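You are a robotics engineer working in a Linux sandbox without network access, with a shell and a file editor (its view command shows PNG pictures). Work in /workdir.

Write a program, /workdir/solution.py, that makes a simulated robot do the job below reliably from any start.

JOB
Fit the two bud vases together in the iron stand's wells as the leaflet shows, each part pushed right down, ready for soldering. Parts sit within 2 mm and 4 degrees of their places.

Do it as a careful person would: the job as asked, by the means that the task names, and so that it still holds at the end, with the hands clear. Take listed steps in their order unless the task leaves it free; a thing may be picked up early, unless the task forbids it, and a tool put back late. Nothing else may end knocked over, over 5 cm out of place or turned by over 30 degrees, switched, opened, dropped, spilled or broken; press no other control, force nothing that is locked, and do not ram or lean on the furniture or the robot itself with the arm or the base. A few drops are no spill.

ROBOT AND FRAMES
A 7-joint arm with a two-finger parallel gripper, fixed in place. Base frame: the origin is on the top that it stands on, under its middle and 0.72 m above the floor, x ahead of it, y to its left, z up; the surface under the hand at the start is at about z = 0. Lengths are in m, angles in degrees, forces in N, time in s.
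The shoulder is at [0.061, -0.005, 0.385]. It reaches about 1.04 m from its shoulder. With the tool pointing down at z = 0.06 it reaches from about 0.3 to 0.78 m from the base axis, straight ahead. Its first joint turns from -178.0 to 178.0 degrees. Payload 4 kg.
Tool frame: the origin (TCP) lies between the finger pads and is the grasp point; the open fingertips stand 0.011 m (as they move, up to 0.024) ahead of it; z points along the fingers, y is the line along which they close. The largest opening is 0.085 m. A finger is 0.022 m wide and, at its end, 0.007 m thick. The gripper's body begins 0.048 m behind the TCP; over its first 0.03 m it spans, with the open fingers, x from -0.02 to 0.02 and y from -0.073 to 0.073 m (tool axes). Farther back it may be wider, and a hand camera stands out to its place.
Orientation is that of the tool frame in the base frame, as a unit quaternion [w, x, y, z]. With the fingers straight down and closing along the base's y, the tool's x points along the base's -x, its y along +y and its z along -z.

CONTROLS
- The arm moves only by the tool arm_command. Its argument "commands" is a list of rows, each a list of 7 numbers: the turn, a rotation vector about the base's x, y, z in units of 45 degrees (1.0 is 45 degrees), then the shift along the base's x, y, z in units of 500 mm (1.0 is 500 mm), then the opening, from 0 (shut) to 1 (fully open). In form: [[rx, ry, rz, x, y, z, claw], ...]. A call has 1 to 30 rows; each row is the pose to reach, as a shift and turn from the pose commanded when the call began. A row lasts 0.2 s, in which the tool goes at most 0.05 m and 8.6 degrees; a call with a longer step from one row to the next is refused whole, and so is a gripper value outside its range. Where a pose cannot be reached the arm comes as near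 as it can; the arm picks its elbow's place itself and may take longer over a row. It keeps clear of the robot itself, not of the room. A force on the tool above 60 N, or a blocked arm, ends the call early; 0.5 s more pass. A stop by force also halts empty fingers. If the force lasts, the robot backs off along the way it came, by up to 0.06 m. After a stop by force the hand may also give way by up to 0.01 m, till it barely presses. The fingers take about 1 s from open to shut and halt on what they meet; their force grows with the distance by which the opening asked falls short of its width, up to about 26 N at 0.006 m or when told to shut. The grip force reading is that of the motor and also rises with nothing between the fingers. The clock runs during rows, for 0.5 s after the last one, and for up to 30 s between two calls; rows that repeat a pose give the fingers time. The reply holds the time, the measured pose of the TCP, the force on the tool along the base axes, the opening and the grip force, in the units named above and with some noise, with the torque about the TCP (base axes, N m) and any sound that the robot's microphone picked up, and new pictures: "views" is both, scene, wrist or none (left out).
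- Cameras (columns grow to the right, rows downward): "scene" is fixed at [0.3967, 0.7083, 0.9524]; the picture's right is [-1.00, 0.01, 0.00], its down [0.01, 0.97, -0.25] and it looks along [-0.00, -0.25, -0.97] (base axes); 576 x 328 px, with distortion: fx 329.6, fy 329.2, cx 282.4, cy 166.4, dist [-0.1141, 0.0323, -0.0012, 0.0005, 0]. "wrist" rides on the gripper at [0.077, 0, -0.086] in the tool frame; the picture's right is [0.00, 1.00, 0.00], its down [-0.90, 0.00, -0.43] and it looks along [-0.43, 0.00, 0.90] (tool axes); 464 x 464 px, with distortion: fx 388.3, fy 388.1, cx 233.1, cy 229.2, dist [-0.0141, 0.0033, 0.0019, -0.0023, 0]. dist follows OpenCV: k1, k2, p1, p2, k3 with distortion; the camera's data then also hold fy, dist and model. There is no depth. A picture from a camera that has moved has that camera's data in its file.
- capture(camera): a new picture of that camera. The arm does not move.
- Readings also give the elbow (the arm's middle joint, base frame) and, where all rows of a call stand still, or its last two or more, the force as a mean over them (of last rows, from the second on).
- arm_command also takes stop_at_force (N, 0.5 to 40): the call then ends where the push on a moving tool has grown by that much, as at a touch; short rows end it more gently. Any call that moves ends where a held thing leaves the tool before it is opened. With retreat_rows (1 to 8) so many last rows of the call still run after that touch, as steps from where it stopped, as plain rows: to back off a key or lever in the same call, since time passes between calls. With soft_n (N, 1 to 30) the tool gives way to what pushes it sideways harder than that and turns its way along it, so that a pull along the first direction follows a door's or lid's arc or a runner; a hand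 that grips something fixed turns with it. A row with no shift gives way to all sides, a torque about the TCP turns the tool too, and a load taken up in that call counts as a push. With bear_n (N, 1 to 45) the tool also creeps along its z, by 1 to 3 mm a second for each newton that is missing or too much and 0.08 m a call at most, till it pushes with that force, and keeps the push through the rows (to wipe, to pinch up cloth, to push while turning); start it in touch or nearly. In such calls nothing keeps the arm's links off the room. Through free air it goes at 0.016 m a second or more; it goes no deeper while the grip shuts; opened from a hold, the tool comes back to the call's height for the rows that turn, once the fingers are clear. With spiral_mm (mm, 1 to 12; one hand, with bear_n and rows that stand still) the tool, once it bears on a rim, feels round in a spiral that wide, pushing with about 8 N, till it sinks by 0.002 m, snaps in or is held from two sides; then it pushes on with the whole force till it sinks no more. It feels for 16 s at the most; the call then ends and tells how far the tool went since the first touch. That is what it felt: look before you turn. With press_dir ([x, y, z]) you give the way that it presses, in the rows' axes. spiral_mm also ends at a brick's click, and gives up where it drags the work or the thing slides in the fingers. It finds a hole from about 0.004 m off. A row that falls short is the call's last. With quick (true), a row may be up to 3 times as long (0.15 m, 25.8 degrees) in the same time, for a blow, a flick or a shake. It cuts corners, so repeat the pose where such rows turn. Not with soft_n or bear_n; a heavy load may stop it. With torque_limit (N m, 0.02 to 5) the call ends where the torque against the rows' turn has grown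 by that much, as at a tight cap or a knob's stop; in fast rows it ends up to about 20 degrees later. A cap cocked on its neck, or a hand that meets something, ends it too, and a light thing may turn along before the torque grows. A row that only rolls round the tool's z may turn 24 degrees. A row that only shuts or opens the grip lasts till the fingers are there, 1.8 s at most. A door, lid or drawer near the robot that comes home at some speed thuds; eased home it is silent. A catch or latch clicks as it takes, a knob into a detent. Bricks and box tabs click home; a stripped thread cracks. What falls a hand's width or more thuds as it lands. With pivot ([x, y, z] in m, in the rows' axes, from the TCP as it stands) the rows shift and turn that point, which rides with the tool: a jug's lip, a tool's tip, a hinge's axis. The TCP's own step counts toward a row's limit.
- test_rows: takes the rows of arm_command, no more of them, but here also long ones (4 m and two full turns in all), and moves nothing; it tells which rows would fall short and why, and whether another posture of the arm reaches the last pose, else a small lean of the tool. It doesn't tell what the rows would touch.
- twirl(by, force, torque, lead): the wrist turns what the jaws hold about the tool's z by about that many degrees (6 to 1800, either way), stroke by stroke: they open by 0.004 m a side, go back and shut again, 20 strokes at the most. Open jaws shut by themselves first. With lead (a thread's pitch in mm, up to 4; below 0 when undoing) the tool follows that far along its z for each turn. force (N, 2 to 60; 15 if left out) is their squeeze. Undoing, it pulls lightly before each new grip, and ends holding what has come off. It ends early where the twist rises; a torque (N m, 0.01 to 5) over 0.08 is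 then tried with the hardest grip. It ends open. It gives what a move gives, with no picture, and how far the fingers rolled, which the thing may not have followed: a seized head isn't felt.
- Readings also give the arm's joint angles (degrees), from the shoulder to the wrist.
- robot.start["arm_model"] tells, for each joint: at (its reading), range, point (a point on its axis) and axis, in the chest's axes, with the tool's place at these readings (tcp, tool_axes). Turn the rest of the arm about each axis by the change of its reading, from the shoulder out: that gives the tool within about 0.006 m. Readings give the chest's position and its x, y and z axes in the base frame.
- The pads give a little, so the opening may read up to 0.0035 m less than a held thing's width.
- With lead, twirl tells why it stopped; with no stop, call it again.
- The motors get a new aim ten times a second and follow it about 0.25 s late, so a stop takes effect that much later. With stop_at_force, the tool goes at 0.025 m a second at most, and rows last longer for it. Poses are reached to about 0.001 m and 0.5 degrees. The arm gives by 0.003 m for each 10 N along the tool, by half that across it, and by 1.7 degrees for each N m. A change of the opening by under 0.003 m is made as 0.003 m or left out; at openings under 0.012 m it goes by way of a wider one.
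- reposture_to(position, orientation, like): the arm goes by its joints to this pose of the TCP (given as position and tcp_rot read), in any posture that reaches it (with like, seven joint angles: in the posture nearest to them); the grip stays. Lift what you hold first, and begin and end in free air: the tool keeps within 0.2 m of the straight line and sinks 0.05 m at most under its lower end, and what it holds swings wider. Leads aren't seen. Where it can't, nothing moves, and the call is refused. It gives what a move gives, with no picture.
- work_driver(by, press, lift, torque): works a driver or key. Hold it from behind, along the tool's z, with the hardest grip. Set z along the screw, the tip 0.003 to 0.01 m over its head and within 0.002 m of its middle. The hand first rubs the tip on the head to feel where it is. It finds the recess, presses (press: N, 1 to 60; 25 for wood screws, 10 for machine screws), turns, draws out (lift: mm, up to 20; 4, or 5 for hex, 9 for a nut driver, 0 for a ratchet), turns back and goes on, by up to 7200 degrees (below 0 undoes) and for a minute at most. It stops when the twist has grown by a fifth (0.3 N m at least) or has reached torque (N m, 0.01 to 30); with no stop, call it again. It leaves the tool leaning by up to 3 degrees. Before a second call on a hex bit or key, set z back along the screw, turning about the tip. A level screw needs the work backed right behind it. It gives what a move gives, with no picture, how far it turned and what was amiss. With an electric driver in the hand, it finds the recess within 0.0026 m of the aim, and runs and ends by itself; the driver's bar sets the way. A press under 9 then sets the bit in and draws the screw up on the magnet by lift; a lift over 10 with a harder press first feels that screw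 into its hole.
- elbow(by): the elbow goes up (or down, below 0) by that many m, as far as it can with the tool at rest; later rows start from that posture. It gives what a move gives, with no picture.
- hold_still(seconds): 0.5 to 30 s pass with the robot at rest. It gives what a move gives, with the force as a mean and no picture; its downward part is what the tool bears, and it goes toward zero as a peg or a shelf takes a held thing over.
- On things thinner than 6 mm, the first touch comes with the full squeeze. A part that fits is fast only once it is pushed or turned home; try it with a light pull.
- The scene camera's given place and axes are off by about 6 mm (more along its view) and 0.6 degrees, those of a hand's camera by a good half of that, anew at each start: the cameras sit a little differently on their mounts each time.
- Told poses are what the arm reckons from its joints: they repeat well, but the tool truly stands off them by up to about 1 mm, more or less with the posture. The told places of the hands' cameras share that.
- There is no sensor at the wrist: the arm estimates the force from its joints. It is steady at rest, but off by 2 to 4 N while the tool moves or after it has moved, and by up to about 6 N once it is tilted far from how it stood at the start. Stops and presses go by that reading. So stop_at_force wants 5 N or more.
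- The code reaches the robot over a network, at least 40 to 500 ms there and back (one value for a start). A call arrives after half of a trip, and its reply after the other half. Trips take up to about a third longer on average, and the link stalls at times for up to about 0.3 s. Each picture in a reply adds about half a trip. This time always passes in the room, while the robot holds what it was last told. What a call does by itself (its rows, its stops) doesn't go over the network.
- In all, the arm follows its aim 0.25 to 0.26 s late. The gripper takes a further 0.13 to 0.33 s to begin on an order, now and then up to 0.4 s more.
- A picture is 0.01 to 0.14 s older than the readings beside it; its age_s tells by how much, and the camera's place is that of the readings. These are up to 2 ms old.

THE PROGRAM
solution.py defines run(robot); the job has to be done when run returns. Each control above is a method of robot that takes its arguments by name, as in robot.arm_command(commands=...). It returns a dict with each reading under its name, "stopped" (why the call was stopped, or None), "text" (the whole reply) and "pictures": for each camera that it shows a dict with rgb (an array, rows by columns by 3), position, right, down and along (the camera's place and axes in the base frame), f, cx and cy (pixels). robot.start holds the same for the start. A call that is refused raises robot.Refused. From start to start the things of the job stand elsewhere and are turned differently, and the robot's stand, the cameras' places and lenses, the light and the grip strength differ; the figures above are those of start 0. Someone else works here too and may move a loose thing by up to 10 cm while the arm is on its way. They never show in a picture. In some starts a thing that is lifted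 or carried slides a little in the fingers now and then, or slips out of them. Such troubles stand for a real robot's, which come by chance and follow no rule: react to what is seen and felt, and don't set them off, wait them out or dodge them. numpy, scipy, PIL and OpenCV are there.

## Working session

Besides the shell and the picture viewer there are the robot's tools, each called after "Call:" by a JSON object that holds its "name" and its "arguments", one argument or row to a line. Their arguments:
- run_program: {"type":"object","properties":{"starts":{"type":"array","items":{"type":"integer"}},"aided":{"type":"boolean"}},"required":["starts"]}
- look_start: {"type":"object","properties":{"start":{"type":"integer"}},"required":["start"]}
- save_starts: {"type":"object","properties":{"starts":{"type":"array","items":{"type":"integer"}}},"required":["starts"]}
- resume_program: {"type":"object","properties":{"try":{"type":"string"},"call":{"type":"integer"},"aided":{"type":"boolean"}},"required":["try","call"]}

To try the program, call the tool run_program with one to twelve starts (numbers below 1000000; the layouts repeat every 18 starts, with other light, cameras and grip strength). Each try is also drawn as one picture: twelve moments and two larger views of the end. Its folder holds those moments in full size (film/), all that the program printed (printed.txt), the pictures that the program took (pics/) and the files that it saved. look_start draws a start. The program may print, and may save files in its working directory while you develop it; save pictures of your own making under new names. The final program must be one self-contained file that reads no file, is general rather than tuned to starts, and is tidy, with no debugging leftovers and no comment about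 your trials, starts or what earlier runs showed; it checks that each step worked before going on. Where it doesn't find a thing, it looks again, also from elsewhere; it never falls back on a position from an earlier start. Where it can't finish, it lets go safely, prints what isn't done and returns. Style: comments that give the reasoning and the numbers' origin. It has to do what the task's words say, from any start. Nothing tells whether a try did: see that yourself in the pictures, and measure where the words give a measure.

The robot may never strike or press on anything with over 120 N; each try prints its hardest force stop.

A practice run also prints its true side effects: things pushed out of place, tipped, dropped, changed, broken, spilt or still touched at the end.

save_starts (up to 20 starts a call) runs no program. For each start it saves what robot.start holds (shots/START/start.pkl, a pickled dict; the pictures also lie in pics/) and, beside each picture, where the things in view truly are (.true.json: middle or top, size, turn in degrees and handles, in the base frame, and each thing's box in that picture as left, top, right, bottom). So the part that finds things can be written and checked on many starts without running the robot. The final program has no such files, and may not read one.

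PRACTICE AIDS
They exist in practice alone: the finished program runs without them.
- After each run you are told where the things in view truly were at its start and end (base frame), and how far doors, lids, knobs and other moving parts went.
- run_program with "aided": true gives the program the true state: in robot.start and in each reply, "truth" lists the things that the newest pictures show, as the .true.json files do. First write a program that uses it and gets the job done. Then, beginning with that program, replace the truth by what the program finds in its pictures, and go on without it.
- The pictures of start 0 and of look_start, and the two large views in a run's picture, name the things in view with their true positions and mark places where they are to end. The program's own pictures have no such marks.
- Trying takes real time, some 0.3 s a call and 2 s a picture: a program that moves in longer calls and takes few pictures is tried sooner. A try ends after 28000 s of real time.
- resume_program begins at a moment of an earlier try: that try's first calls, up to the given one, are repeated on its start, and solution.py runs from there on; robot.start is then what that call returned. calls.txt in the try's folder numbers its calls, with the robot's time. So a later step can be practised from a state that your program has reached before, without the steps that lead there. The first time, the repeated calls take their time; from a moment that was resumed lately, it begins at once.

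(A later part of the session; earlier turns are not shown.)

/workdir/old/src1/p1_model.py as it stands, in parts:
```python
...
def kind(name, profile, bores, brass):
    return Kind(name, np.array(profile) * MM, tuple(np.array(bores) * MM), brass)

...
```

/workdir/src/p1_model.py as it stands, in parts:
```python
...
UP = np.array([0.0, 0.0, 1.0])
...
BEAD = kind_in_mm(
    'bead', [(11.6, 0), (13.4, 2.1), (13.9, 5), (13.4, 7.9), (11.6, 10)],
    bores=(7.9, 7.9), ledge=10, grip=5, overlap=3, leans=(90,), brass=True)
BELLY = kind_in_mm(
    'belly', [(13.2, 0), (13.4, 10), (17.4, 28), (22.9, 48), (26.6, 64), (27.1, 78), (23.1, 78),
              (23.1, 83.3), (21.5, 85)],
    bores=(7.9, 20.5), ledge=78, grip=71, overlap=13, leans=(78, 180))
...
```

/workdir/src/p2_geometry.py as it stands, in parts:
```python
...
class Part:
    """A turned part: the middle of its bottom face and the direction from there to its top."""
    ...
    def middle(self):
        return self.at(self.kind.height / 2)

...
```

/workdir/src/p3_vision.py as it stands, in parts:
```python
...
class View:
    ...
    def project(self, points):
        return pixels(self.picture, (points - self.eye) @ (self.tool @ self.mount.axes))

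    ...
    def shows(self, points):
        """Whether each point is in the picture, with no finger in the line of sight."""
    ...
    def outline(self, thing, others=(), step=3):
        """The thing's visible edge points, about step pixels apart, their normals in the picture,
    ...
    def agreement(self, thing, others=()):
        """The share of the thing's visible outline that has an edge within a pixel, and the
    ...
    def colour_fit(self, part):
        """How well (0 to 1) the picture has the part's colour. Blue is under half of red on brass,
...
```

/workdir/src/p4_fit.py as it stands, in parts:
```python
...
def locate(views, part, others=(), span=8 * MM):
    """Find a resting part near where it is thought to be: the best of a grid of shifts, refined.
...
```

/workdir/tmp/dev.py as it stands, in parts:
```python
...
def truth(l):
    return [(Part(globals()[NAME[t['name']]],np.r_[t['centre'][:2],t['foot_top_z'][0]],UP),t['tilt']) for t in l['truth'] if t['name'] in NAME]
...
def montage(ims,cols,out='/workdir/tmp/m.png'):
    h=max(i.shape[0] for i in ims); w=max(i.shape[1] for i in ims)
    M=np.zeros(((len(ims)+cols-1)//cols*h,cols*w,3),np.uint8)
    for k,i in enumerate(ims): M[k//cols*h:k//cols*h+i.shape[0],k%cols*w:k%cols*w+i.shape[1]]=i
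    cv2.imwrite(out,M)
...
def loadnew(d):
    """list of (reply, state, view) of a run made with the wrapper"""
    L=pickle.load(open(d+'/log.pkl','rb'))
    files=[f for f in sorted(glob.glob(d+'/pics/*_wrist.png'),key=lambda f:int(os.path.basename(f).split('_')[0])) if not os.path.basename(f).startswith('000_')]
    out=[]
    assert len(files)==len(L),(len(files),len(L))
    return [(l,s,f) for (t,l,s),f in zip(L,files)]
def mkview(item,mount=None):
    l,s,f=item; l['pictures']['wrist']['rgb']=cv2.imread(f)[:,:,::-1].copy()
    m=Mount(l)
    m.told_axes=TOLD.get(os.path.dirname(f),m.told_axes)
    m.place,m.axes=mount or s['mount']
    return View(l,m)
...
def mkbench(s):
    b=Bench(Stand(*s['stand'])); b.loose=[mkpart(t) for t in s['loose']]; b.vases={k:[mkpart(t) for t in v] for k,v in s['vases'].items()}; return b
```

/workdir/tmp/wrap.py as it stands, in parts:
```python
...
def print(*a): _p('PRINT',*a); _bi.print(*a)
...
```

View /workdir/tmp/m.png

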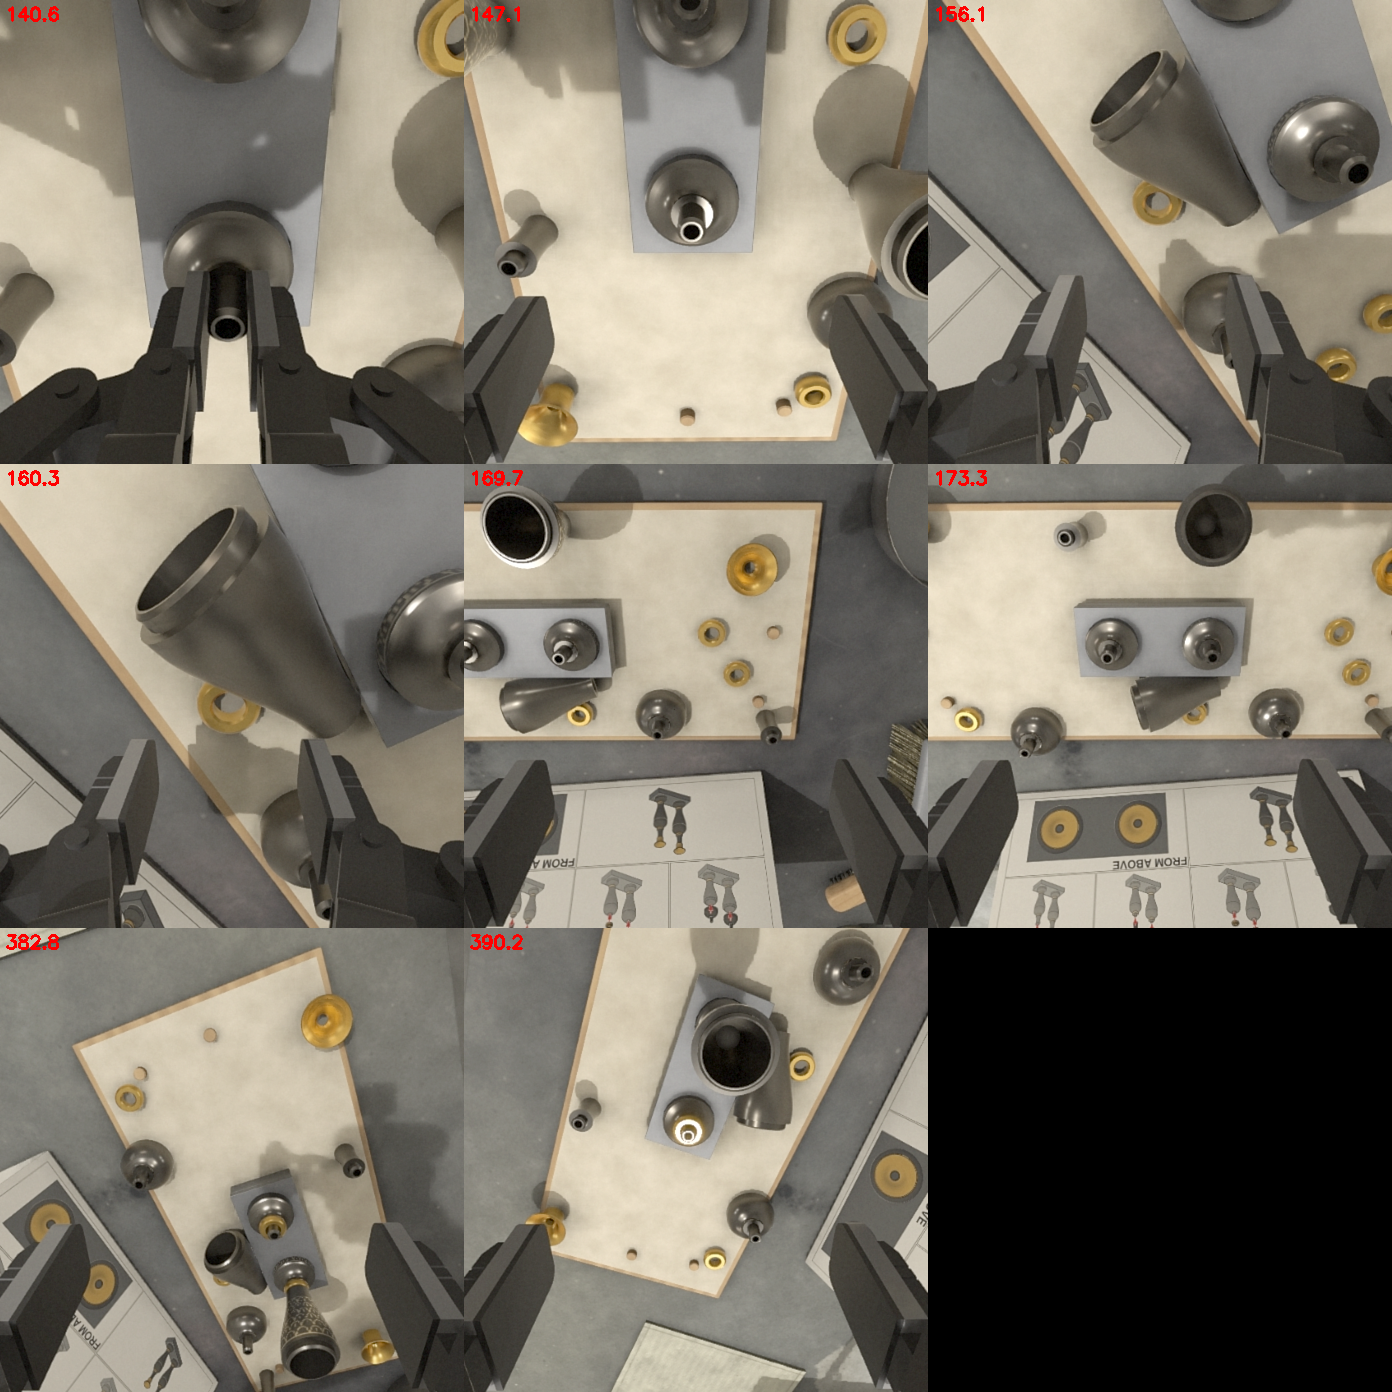

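```bash
cd /workdir && cat > tmp/v4.py <<'E'
exec(open('/workdir/tmp/dev.py').read())
L=loadnew('/workdir/runs/012_start16'); ims=[]
b=mkbench(L[14][1]); 
P=[Part(BEAD,np.array([.215,.646,.012]),UP),Part(BELLY,np.array([.095,.574,.012]),UP)]
for it in L[6:17]:
    v=mkview(it,L[14][1]['mount'])
    for p in P:
        if v.shows(p.middle[None])[0]:
            q=locate([v],p); print(it[0]['time_s'],p.kind.name,np.round(v.agreement(q),2),round(v.colour_fit(q),2),(q.base-p.base)*1e3)
            uv=v.project(p.middle).astype(int); im=np.pad(v.picture['rgb'][:,:,::-1],((60,60),(60,60),(0,0)))[uv[1]:uv[1]+120,uv[0]:uv[0]+120]
            ims.append(cv2.resize(im,None,fx=2.5,fy=2.5,interpolation=cv2.INTER_CUBIC))
montage(ims,4)
E
python3 tmp/v4.py
```

```text
49.7 bead [0.66 1.  ] 0.58 [0.135 0.45  0.   ]
49.7 belly [0.48 1.  ] 1.0 [0.848 1.094 0.   ]
84.4 bead [0.59 1.  ] 1.0 [0.624 0.536 0.   ]
84.4 belly [0.53 1.  ] 1.0 [-0.609  0.311  0.   ]
92.3 bead [0.56 1.  ] 1.0 [ 2.761 -1.906  0.   ]
92.3 belly [0.69 0.73] 1.0 [-2.586  1.473  0.   ]
```

View /workdir/tmp/m.png

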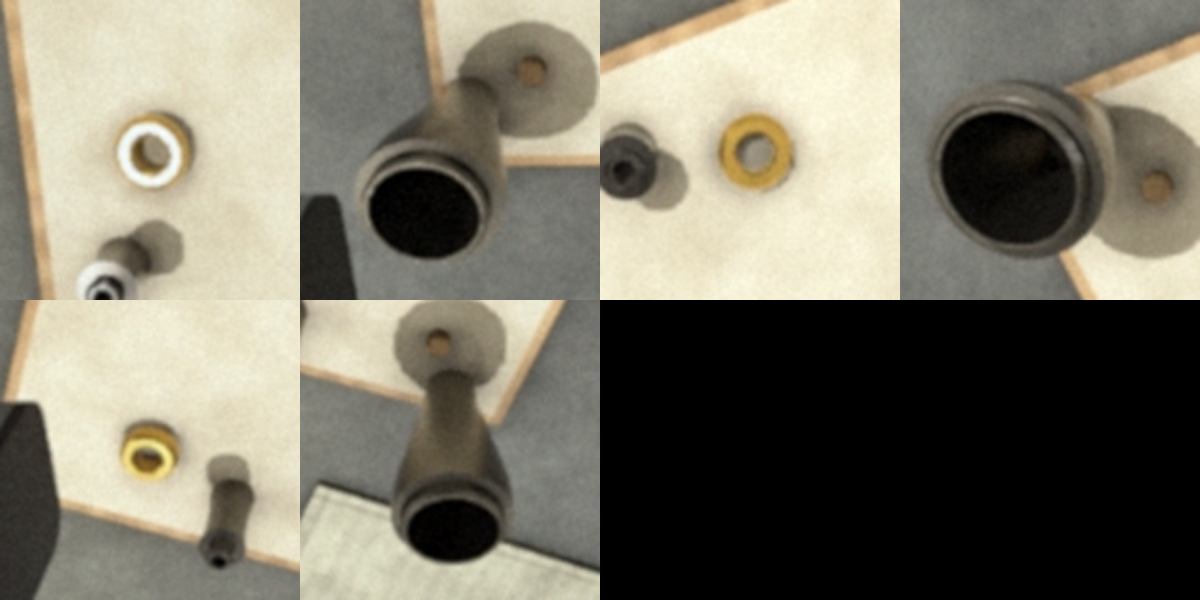

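```bash
cd /workdir && cat > tmp/v5.py <<'E'
exec(open('/workdir/tmp/dev.py').read())
for s in sys.argv[1:]:
  L=loadnew('/workdir/runs/012_start'+s); print(s)
  for it in L[:15]:
    v=mkview(it,L[14][1]['mount']); E=[]
    for p,t in truth(it[0]):
        if t<3 and v.outline(p)[2]>.9:
            q=locate([v],p); E.append((q.base-p.base)[:2]*1e3)
    E=np.array(E)
    if len(E): print('  ',it[0]['time_s'],it[0]['position'],it[0]['joint angles'],it[0]['pictures']['wrist'].get('age_s'),len(E),np.median(E,0).round(1),E.std(0).round(1))
E
python3 tmp/v5.py 16 15; grep calib runs/012_start*/dbg.txt
```

```text
16
   8.0 [0.3578, 0.4962, 0.3298] [47.4, 42.8, -25.1, 61.2, 17.1, 79.5, -24.6] 0.017 10 [ 0.1 -0.4] [1.2 0.6]
   12.3 [0.4578, 0.3951, 0.3004] [31.4, 41.7, -26.3, 69.4, 18.1, 72.9, -12.1] 0.034 9 [-0.2 -0.2] [0.4 0.4]
   17.3 [0.2739, 0.5781, 0.3001] [60.2, 49.4, -23.8, 53.3, 18.2, 80.4, -34.3] 0.015 7 [0.3 0.1] [0.5 0.5]
   22.9 [0.3241, 0.4729, 0.1705] [59.0, 45.5, -2.8, 84.0, 2.5, 50.6, -107.1] 0.039 4 [0.1 0.3] [0.3 1. ]
   28.4 [0.339, 0.4595, 0.1701] [44.2, 48.1, -25.9, 84.6, 24.5, 52.8, -32.3] 0.043 4 [ 0.3 -0.6] [0.4 0.7]
   34.0 [0.3529, 0.4452, 0.1703] [31.2, 54.6, -47.7, 85.2, 44.0, 60.0, 45.8] 0.033 6 [ 0.8 -0.4] [0.3 0.5]
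   41.4 [0.4769, 0.3707, 0.2995] [25.1, 42.3, -32.4, 70.6, 22.2, 72.9, -11.8] 0.016 8 [ 0.6 -0.2] [0.3 0.2]
   45.5 [0.3634, 0.4838, 0.3] [42.8, 43.8, -30.9, 67.1, 21.7, 74.3, -27.1] 0.017 9 [ 0.7 -0.9] [0.4 0.7]
   49.7 [0.25, 0.5972, 0.3] [61.5, 51.8, -29.6, 50.1, 23.2, 82.6, -39.2] 0.021 7 [0.2 0.1] [0.6 0.7]
   84.4 [0.1993, 0.6123, 0.3002] [62.4, 54.8, -43.0, 49.3, 34.1, 85.4, 21.2] 0.046 9 [0.6 0. ] [0.6 0.7]
   92.3 [0.3501, 0.4609, 0.2997] [50.4, 37.5, -13.2, 74.3, 8.5, 69.0, -89.0] 0.032 7 [0.4 0.1] [1.  0.9]
   100.2 [0.3406, 0.4707, 0.2999] [35.8, 45.4, -47.4, 72.4, 32.7, 75.6, 32.7] 0.048 9 [ 0.1 -0.1] [0.5 0.4]
   108.1 [0.4909, 0.3195, 0.2995] [28.2, 36.7, -14.4, 75.9, 9.0, 68.6, -68.1] 0.047 9 [ 0.1 -0.5] [0.5 0.4]
   118.4 [0.3733, 0.5303, 0.1493] [46.5, 59.3, -29.2, 65.0, 28.4, 62.3, -21.4] 0.018 4 [ 0.2 -0. ] [0.3 0.8]
   123.3 [0.3735, 0.5306, 0.1114] [46.9, 62.3, -27.9, 65.9, 29.2, 58.4, -22.0] 0.042 2 [0.1 0.2] [0.3 0.7]
15
   7.8 [0.3758, 0.4721, 0.3308] [69.7, 40.0, 27.7, 65.6, -17.9, 78.6, 1.2] 0.029 10 [ 0.5 -0.3] [0.4 0.4]
   11.5 [0.4563, 0.397, 0.3002] [59.5, 40.5, 28.4, 70.8, -18.9, 73.4, 13.8] 0.032 9 [ 0.5 -0.2] [0.3 0.4]
   16.2 [0.2724, 0.5801, 0.2999] [80.6, 48.6, 27.1, 54.4, -20.5, 81.1, -13.3] 0.038 7 [ 0.3 -0.6] [0.4 0.2]
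   23.1 [0.3226, 0.4747, 0.1697] [85.4, 51.8, 44.8, 85.3, -39.9, 59.7, -75.9] 0.029 4 [-0.   0.1] [0.4 0.3]
   28.5 [0.3365, 0.4616, 0.1699] [71.9, 46.2, 22.3, 85.7, -20.2, 52.2, 1.9] 0.04 5 [-0.2 -0.3] [0.4 0.3]
   33.9 [0.3513, 0.4463, 0.1699] [55.3, 44.6, -2.4, 86.2, 2.1, 49.2, 76.7] 0.031 6 [ 0.7 -0.2] [0.3 0.4]
   40.9 [0.4764, 0.3707, 0.2997] [53.2, 39.1, 22.0, 72.0, -14.4, 71.6, 13.8] 0.046 8 [ 1.  -0.5] [0.2 0.3]
   44.7 [0.3631, 0.4831, 0.3001] [68.9, 40.8, 22.0, 68.5, -14.8, 73.2, -2.6] 0.04 9 [ 1.  -0.6] [0.4 0.4]
   48.7 [0.2504, 0.5966, 0.3001] [80.1, 49.1, 20.3, 51.6, -15.4, 81.3, -19.1] 0.04 8 [ 0.8 -0.8] [0.4 0.2]
   64.3 [0.2872, 0.352, 0.1492] [67.1, 36.8, 14.8, 111.3, -16.2, 34.0, 13.2] 0.038 3 [ 0.4 -0.3] [0.1 0.5]
   68.7 [0.2875, 0.3522, 0.1118] [65.4, 41.4, 12.3, 112.2, -17.8, 28.3, 14.6] 0.043 1 [ 0.2 -0.2] [0. 0.]
   73.2 [0.2871, 0.3519, 0.0668] [63.2, 47.3, 9.2, 112.5, -19.2, 21.7, 15.8] 0.045 1 [ 0.2 -0.1] [0. 0.]
   84.9 [0.3924, 0.3994, 0.1669] [46.6, 43.9, -6.0, 89.1, 5.9, 47.5, 79.8] 0.023 4 [0.9 0.1] [0.4 0.6]
   90.9 [0.3678, 0.4238, 0.1024] [50.1, 50.6, -6.0, 89.9, 6.8, 39.9, 75.6] 0.049 1 [0.6 0.2] [0. 0.]
runs/012_start0/dbg.txt:  36.8 #14 calibrate [335.5 455.9  34. ] 135.07 [0.75, 0.71, 0.84, 0.7, 0.74, 0.76] [[0.336, 0.456, 0.023]]
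runs/012_start1/dbg.txt:  31.7 #13 calibrate [336.1 455.9  34. ] 134.94 [0.82, 0.78, 0.91, 0.75, 0.79, 0.84] [[0.336, 0.456, 0.023]]
runs/012_start11/dbg.txt:  31.8 #13 calibrate [336.3 455.8  34. ] 134.96 [0.78, 0.76, 0.88, 0.72, 0.75, 0.78] [[0.336, 0.456, 0.023]]
runs/012_start13/dbg.txt:  37.2 #13 calibrate [509.6 135.3  34. ] 89.97 [0.8, 0.76, 0.92, 0.75, 0.76, 0.8] [[0.51, 0.135, 0.023]]
runs/012_start14/dbg.txt:  35.7 #13 calibrate [335.8 455.8  34. ] 135.03 [0.8, 0.76, 0.9, 0.76, 0.81, 0.9] [[0.336, 0.456, 0.023]]
runs/012_start15/dbg.txt:  33.9 #13 calibrate [335.8 456.1  34. ] 134.96 [0.85, 0.79, 0.93, 0.76, 0.83, 0.91] [[0.336, 0.456, 0.023]]
runs/012_start16/dbg.txt:  34.0 #13 calibrate [335.8 456.4  34. ] 134.95 [0.73, 0.71, 0.84, 0.71, 0.73, 0.8] [[0.336, 0.456, 0.023]]
runs/012_start17/dbg.txt:  33.5 #13 calibrate [560.2  86.3  34. ] 90.15 [0.78, 0.77, 0.92, 0.73, 0.77, 0.84] [[0.56, 0.085, 0.023]]
runs/012_start3/dbg.txt:  32.7 #13 calibrate [335.3 456.6  34. ] 135.11 [0.8, 0.82, 0.92, 0.77, 0.81, 0.91] [[0.336, 0.456, 0.023]]
runs/012_start4/dbg.txt:  34.9 #13 calibrate [335.7 456.3  34. ] 135.04 [0.74, 0.7, 0.87, 0.66, 0.72, 0.75] [[0.336, 0.456, 0.023]]
runs/012_start5/dbg.txt:  34.3 #14 calibrate [558.4  85.4  34. ] 90.08 [0.77, 0.69, 0.79, 0.67, 0.72, 0.78] [[0.56, 0.085, 0.023]]
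runs/012_start8/dbg.txt:  35.1 #13 calibrate [300.1 420.7  34. ] 135.03 [0.76, 0.76, 0.86, 0.73, 0.77, 0.79] [[0.301, 0.421, 0.023]]
```

```bash
cd /workdir && ls . src tmp && wc -l src/*.py && cat src/p1_model.py src/p2_geometry.py
```

```text
.:
old
pics
runs
shots
solution.py
src
start0
tmp

src:
p1_model.py
p2_geometry.py
p3_vision.py
p4_fit.py
p5_arm.py
p6_bench.py
p7_job.py

tmp:
a.py
a.txt
aided.py
b.txt
build.py
cal.pkl
cal1.py
dev.py
geo.py
head.py
m.png
m13.npy
m2.png
mem.py
mont.py
o1.txt
o2.txt
prof.py
prof2.py
samples.pkl
scenes0.png
scenes1.png
t1.py
t10.py
t11.py
t12.py
t2.py
t3.py
t4.py
t5.py
t6.py
t7.py
t8.py
t9.py
u1.py
u2.py
u3.py
u4.py
u5.py
u6.py
v1.py
v2.py
v3.py
v4.py
v5.py
wrap.py
wrists0.png
wrists1.png
x.py
x1.py
x2.py
x3.py
   87 src/p1_model.py
  207 src/p2_geometry.py
  165 src/p3_vision.py
  210 src/p4_fit.py
  167 src/p5_arm.py
  256 src/p6_bench.py
  349 src/p7_job.py
 1441 total
"""Fit two bud vases together in the wells of the iron stand.

Every part is turned, so its profile tells which edges it shows in any pose. All the seeing works
one way: draw those edges, and move the pose until they lie on the edges in the wrist picture. That
finds the parts, follows them in the fingers and checks them once they are placed. The force on the
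tool tells whether a part has gone right down.

Lengths are in metres and angles in degrees, unless they are marked otherwise.
"""
from collections import Counter
from dataclasses import dataclass, replace
from functools import cache, cached_property
from itertools import product

import cv2
import numpy as np
from scipy.optimize import least_squares
from scipy.spatial.transform import Rotation

MM = 1e-3
UP = np.array([0.0, 0.0, 1.0])

# ---------------------------------------------------------------- the things of the job
# Their sizes are measured from close pictures. Only their places are left to be found.

BOARD_TOP = 0.012
BOARD_HALF = np.array([0.27, 0.12])
PEGS = ((0.233, 0.004), (0.226, -0.070))    # at each end of the board: along it, away from the robot
PEG_RADIUS, PEG_TOP = 0.006, 0.020
STAND_TOP = 0.034                           # the stand is in the board's middle, in line with it
STAND_HALF = np.array([0.078, 0.034])
WELL_OFFSET, WELL_RADIUS, WELL_DEPTH = 0.045, 0.0246, 0.006
SIDES = (-1, 1)                             # the two wells


@dataclass(frozen=True, eq=False)
class Kind:
    name: str
    profile: np.ndarray     # corners of the outline, (radius, height), from the bottom up
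    bores: np.ndarray       # radii of the holes in the bottom and top faces
    ledge: float            # height of the face that the next part rests on
    grip: float             # height at which the pads hold it
    overlap: float          # how far the fingertips go past that
    leans: tuple            # how far its axis leans when it has fallen over (the profile's hull)
    brass: bool

    @property
    def height(self):
        return self.profile[-1, 1]

    def radius(self, height):
        return np.interp(height, self.profile[:, 1], self.profile[:, 0])

    @property
    def width(self):
        return 2 * self.radius(self.grip)


def kind_in_mm(name, profile, bores, ledge, grip, overlap, leans, brass=False):
    sizes = (np.array(size) * MM for size in (profile, bores, ledge, grip, overlap))
    return Kind(name, *sizes, leans, brass)


FOOT = kind_in_mm(
    'foot', [(23, 0), (24, 1), (24, 14.7), (20.5, 18), (14, 21.5), (10.1, 24), (10.1, 27.7),
             (6.4, 27.7), (6.4, 45.4), (5, 47)],
    bores=(0, 3.8), ledge=27.7, grip=39, overlap=8.5, leans=(120,))
BEAD = kind_in_mm(
    'bead', [(11.6, 0), (13.4, 2.1), (13.9, 5), (13.4, 7.9), (11.6, 10)],
    bores=(7.9, 7.9), ledge=10, grip=5, overlap=3, leans=(90,), brass=True)
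BELLY = kind_in_mm(
    'belly', [(13.2, 0), (13.4, 10), (17.4, 28), (22.9, 48), (26.6, 64), (27.1, 78), (23.1, 78),
              (23.1, 83.3), (21.5, 85)],
    bores=(7.9, 20.5), ledge=78, grip=71, overlap=13, leans=(78, 180))
SHOULDER = kind_in_mm(
    'shoulder', [(27.2, 0), (26.8, 7.3), (25.4, 14.2), (18, 21), (10.6, 26), (10.6, 29), (6.4, 29),
                 (6.4, 46.4), (5, 48)],
    bores=(24.5, 3.8), ledge=29, grip=40, overlap=8, leans=(120,))
NECK = kind_in_mm(
    'neck', [(11, 0), (9.5, 9), (9.3, 18), (9.5, 27), (11, 36), (6.4, 36), (6.4, 43.4), (5, 45)],
    bores=(7.9, 3.8), ledge=36, grip=35, overlap=20, leans=(90,))
MOUTH = kind_in_mm(
    'mouth', [(12, 0), (12, 11), (14, 18), (22.1, 26.7), (21.3, 28)],
    bores=(7.9, 0), ledge=28, grip=26.7, overlap=11, leans=(69, 180), brass=True)

# The leaflet's order. Each of its steps is done in both wells before the next one.
STEPS = (FOOT, BEAD, BELLY, SHOULDER, BEAD, NECK, MOUTH)


# ---------------------------------------------------------------- geometry

def unit(v):
    return v / np.linalg.norm(v, axis=-1, keepdims=True)


def turn(rotvec):
    return Rotation.from_rotvec(rotvec).as_matrix()


def heading(degrees):
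    return np.array([np.cos(np.radians(degrees)), np.sin(np.radians(degrees)), 0.0])


def bearing(v):
    return np.degrees(np.arctan2(v[1], v[0]))


def nearest_turn(degrees, to):
    """The same angle, give or take whole turns, that is nearest to another."""
    return to + (degrees - to + 180) % 360 - 180


def grid(*axes):
    """All combinations of evenly spaced values; each axis is (low, high, step)."""
    values = [np.linspace(low, high, round((high - low) / step) + 1) for low, high, step in axes]
    return np.stack(np.meshgrid(*values, indexing='ij'), -1).reshape(-1, len(axes))


def fingertip(width):
    """How far the fingertips stand ahead of the TCP. The fingers swing on 57 mm links, which
    gives the stated 11 mm when open and 24 mm when nearly shut."""
    return 0.024 - 0.057 * (1 - np.sqrt(1 - ((width / 2 - 0.006) / 0.057) ** 2))


def finger_boxes(width):
    """The pad, finger, knuckle and links on the tool's +y side, each as (low corner, high corner)."""
    tip, inner = fingertip(width), width / 2
    outer = min(0.074, 0.060 + width / 6)
    return [((-0.011, inner, tip - 0.038), (0.011, inner + 0.0075, tip)),
            ((-0.008, inner + 0.005, tip - 0.045), (0.008, inner + 0.014, tip - 0.012)),
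            ((-0.014, inner + 0.002, tip - 0.060), (0.014, inner + 0.016, tip - 0.037)),
            ((-0.014, inner + 0.002, tip - 0.060), (0.014, inner + 0.032, tip - 0.044)),
            ((-0.020, 0, -0.110), (0.020, outer, tip - 0.055))]


# The +y halves of the two cameras and of the plug at the hand's back, measured from pictures of
# the hand. Then the wrist, as (radius, from z, to z).
BODY_BOXES = [((0.030, 0, -0.135), (0.100, 0.022, -0.076)),
              ((0.000, 0, -0.190), (0.080, 0.048, -0.128)),
              ((-0.053, 0, -0.120), (-0.030, 0.018, -0.081))]
WRIST_CYLINDERS = [(0.039, -0.250, -0.078), (0.048, -0.350, -0.250)]


@cache
def hand_points(width):
    """Points all over the outside of the hand, in the tool frame."""
    points = []
    for low, high in finger_boxes(width) + BODY_BOXES:
        box = grid(*((a, b, min(b - a, 0.01)) for a, b in zip(low, high)))
        points.append(box[(np.isclose(box, low) | np.isclose(box, high)).any(1)])
    for radius, back, front in WRIST_CYLINDERS:
        angle, z = grid((0, np.pi, 0.2), (back, front, 0.01)).T
        points.append(np.c_[radius * np.cos(angle), radius * np.sin(angle), z])
    points = np.vstack(points)
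    return np.vstack([points, points * [1, -1, 1]])


@dataclass(frozen=True, eq=False)
class Part:
    """A turned part: the middle of its bottom face and the direction from there to its top."""
    kind: Kind
    base: np.ndarray
    axis: np.ndarray

    @property
    def middle(self):
        return self.at(self.kind.height / 2)

    @property
    def lean(self):
        return np.degrees(np.arccos(np.clip(self.axis[2], -1, 1)))

    @property
    def lying(self):
        return 30 < self.lean < 150

    def at(self, height):
        return self.base + np.multiply.outer(height, self.axis)

    def moved(self, rotation, shift):
        return Part(self.kind, rotation @ self.base + shift, rotation @ self.axis)

    @cached_property
    def rings(self):
        """Points round its cross-sections, a millimetre apart."""
        heights = np.linspace(0, self.kind.height, round(self.kind.height / MM) + 1)
        level = unit(np.cross(UP, self.axis) + 1e-9 * heading(0))
        angles = np.radians(np.arange(0, 360, 15))[:, None]
        circle = np.cos(angles) * level + np.sin(angles) * np.cross(self.axis, level)
        return self.at(heights)[:, None] + self.kind.radius(heights)[:, None, None] * circle

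    @property
    def bottom(self):
        return self.rings[..., 2].min()

    @property
    def top(self):
        return self.rings[..., 2].max()

    def depth(self, points):
        """How deep the points lie in the part, taken as solid; negative outside."""
        z = (points - self.base) @ self.axis
        r = np.sqrt(np.maximum(((points - self.base) ** 2).sum(-1) - z * z, 0))
        return np.minimum(self.kind.radius(z) - r, np.minimum(z, self.kind.height - z))

    def runs_into(self, thing):
        """Whether its axis runs through another thing, so that both can't be there."""
        return thing.depth(self.at(np.linspace(0.1, 0.9, 9) * self.kind.height)).max() > -3 * MM

    def edges(self, eye, spacing):
        """Points and tangents of the lines that show from the eye: the outline, the sharp
        creases and the bores in the end faces. Nothing is hidden yet."""
        h = (eye - self.base) @ self.axis
        out = eye - self.base - h * self.axis + 1e-9
        rho, e1 = np.linalg.norm(out), unit(out)
        frame = np.array([e1, np.cross(self.axis, e1), self.axis])
        corners = np.vstack([[0, 0], self.kind.profile, [0, self.kind.height]])
        runs = np.diff(corners, axis=0)
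        normals = unit(runs)[:, ::-1] * [1, -1]
        rows = []                                   # radius, height, angle, tangent (r, angle, z)

        def ring(r, z, keep):
            a = np.linspace(0, 2 * np.pi, int(2 * np.pi * r / spacing) + 4, endpoint=False)
            rows.extend((r, z, angle, 0, 1, 0) for angle in a[keep(a)])

        def facing(i, r, z, angle):
            return normals[i, 0] * (rho * np.cos(angle) - r) + normals[i, 1] * (h - z) > 0

        for i in range(1, len(runs)):
            r, z = corners[i]
            if normals[i - 1, 0] * normals[i, 1] > normals[i - 1, 1] * normals[i, 0]:   # convex
                sharp = normals[i - 1] @ normals[i] < 0.77                      # over 40 degrees
                join = np.logical_or if sharp else np.logical_xor
                ring(r, z, lambda a: join(facing(i - 1, r, z, a), facing(i, r, z, a)))
            if normals[i, 0] > 0.01:                # the two lines where the sight grazes a cone
                cos = (r - normals[i, 1] / normals[i, 0] * (h - z)) / rho
                count = round(np.linalg.norm(runs[i]) / spacing) if abs(cos) < 1 else 0
                rows.extend((*(corners[i] + (k + 0.5) / count * runs[i]), side * np.arccos(cos),
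                             runs[i, 0], 0, runs[i, 1]) for k in range(count) for side in SIDES)
        if h < 0 and self.kind.bores[0]:
            ring(self.kind.bores[0], 0, np.isfinite)
        if h > self.kind.height and self.kind.bores[1]:
            ring(self.kind.bores[1], self.kind.height, np.isfinite)
        r, z, a, dr, da, dz = np.array(rows).T
        c, s = np.cos(a), np.sin(a)
        return (self.base + np.c_[r * c, r * s, z] @ frame,
                unit(np.c_[dr * c - da * s, dr * s + da * c, dz]) @ frame)


def resting(kind, leans):
    """The kind's poses on a level surface, over the origin; lying ones every 15 degrees round."""
    parts = []
    for lean in leans:
        sin, cos = np.sin(np.radians(lean)), np.cos(np.radians(lean))
        for direction in range(0, 360, 15 if lean % 180 else 360):
            part = Part(kind, np.zeros(3), sin * heading(direction) + cos * UP)
            parts.append(replace(part, base=-np.append(part.middle[:2], part.bottom)))
    return parts


@dataclass(frozen=True, eq=False)
class Stand:
    """The iron stand: the middle of its top face and the direction through its wells."""
    middle: np.ndarray
    axis: np.ndarray

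    @property
    def frame(self):
        return np.array([self.axis, np.cross(UP, self.axis), UP])

    def well(self, side):
        return self.middle + side * WELL_OFFSET * self.axis

    def moved(self, rotation, shift):
        return Stand(rotation @ self.middle + shift, rotation @ self.axis)

    def depth(self, points):
        """How deep the points lie in the stand, taken as solid; negative outside."""
        local = (points - self.middle) @ self.frame.T
        return np.minimum((STAND_HALF - abs(local[..., :2])).min(-1), -local[..., 2])

    def edges(self, eye, spacing):
        """The rims of the top face and of the wells, which show from anywhere above."""
        a = np.arange(0, 2 * np.pi, spacing / WELL_RADIUS)
        points, tangents = [], []
        for side in SIDES:
            points.append(WELL_RADIUS * np.c_[np.cos(a), np.sin(a)] + [side * WELL_OFFSET, 0])
            tangents.append(np.c_[-np.sin(a), np.cos(a)])
            for along, across in (np.eye(2), np.eye(2)[::-1]):
                t = np.arange(spacing - STAND_HALF @ along, STAND_HALF @ along, spacing)
                points.append(np.outer(t, along) + side * STAND_HALF * across)
                tangents.append(np.tile(along, (len(t), 1)))
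        level = self.frame[:2]
        return self.middle + np.vstack(points) @ level, np.vstack(tangents) @ level
```

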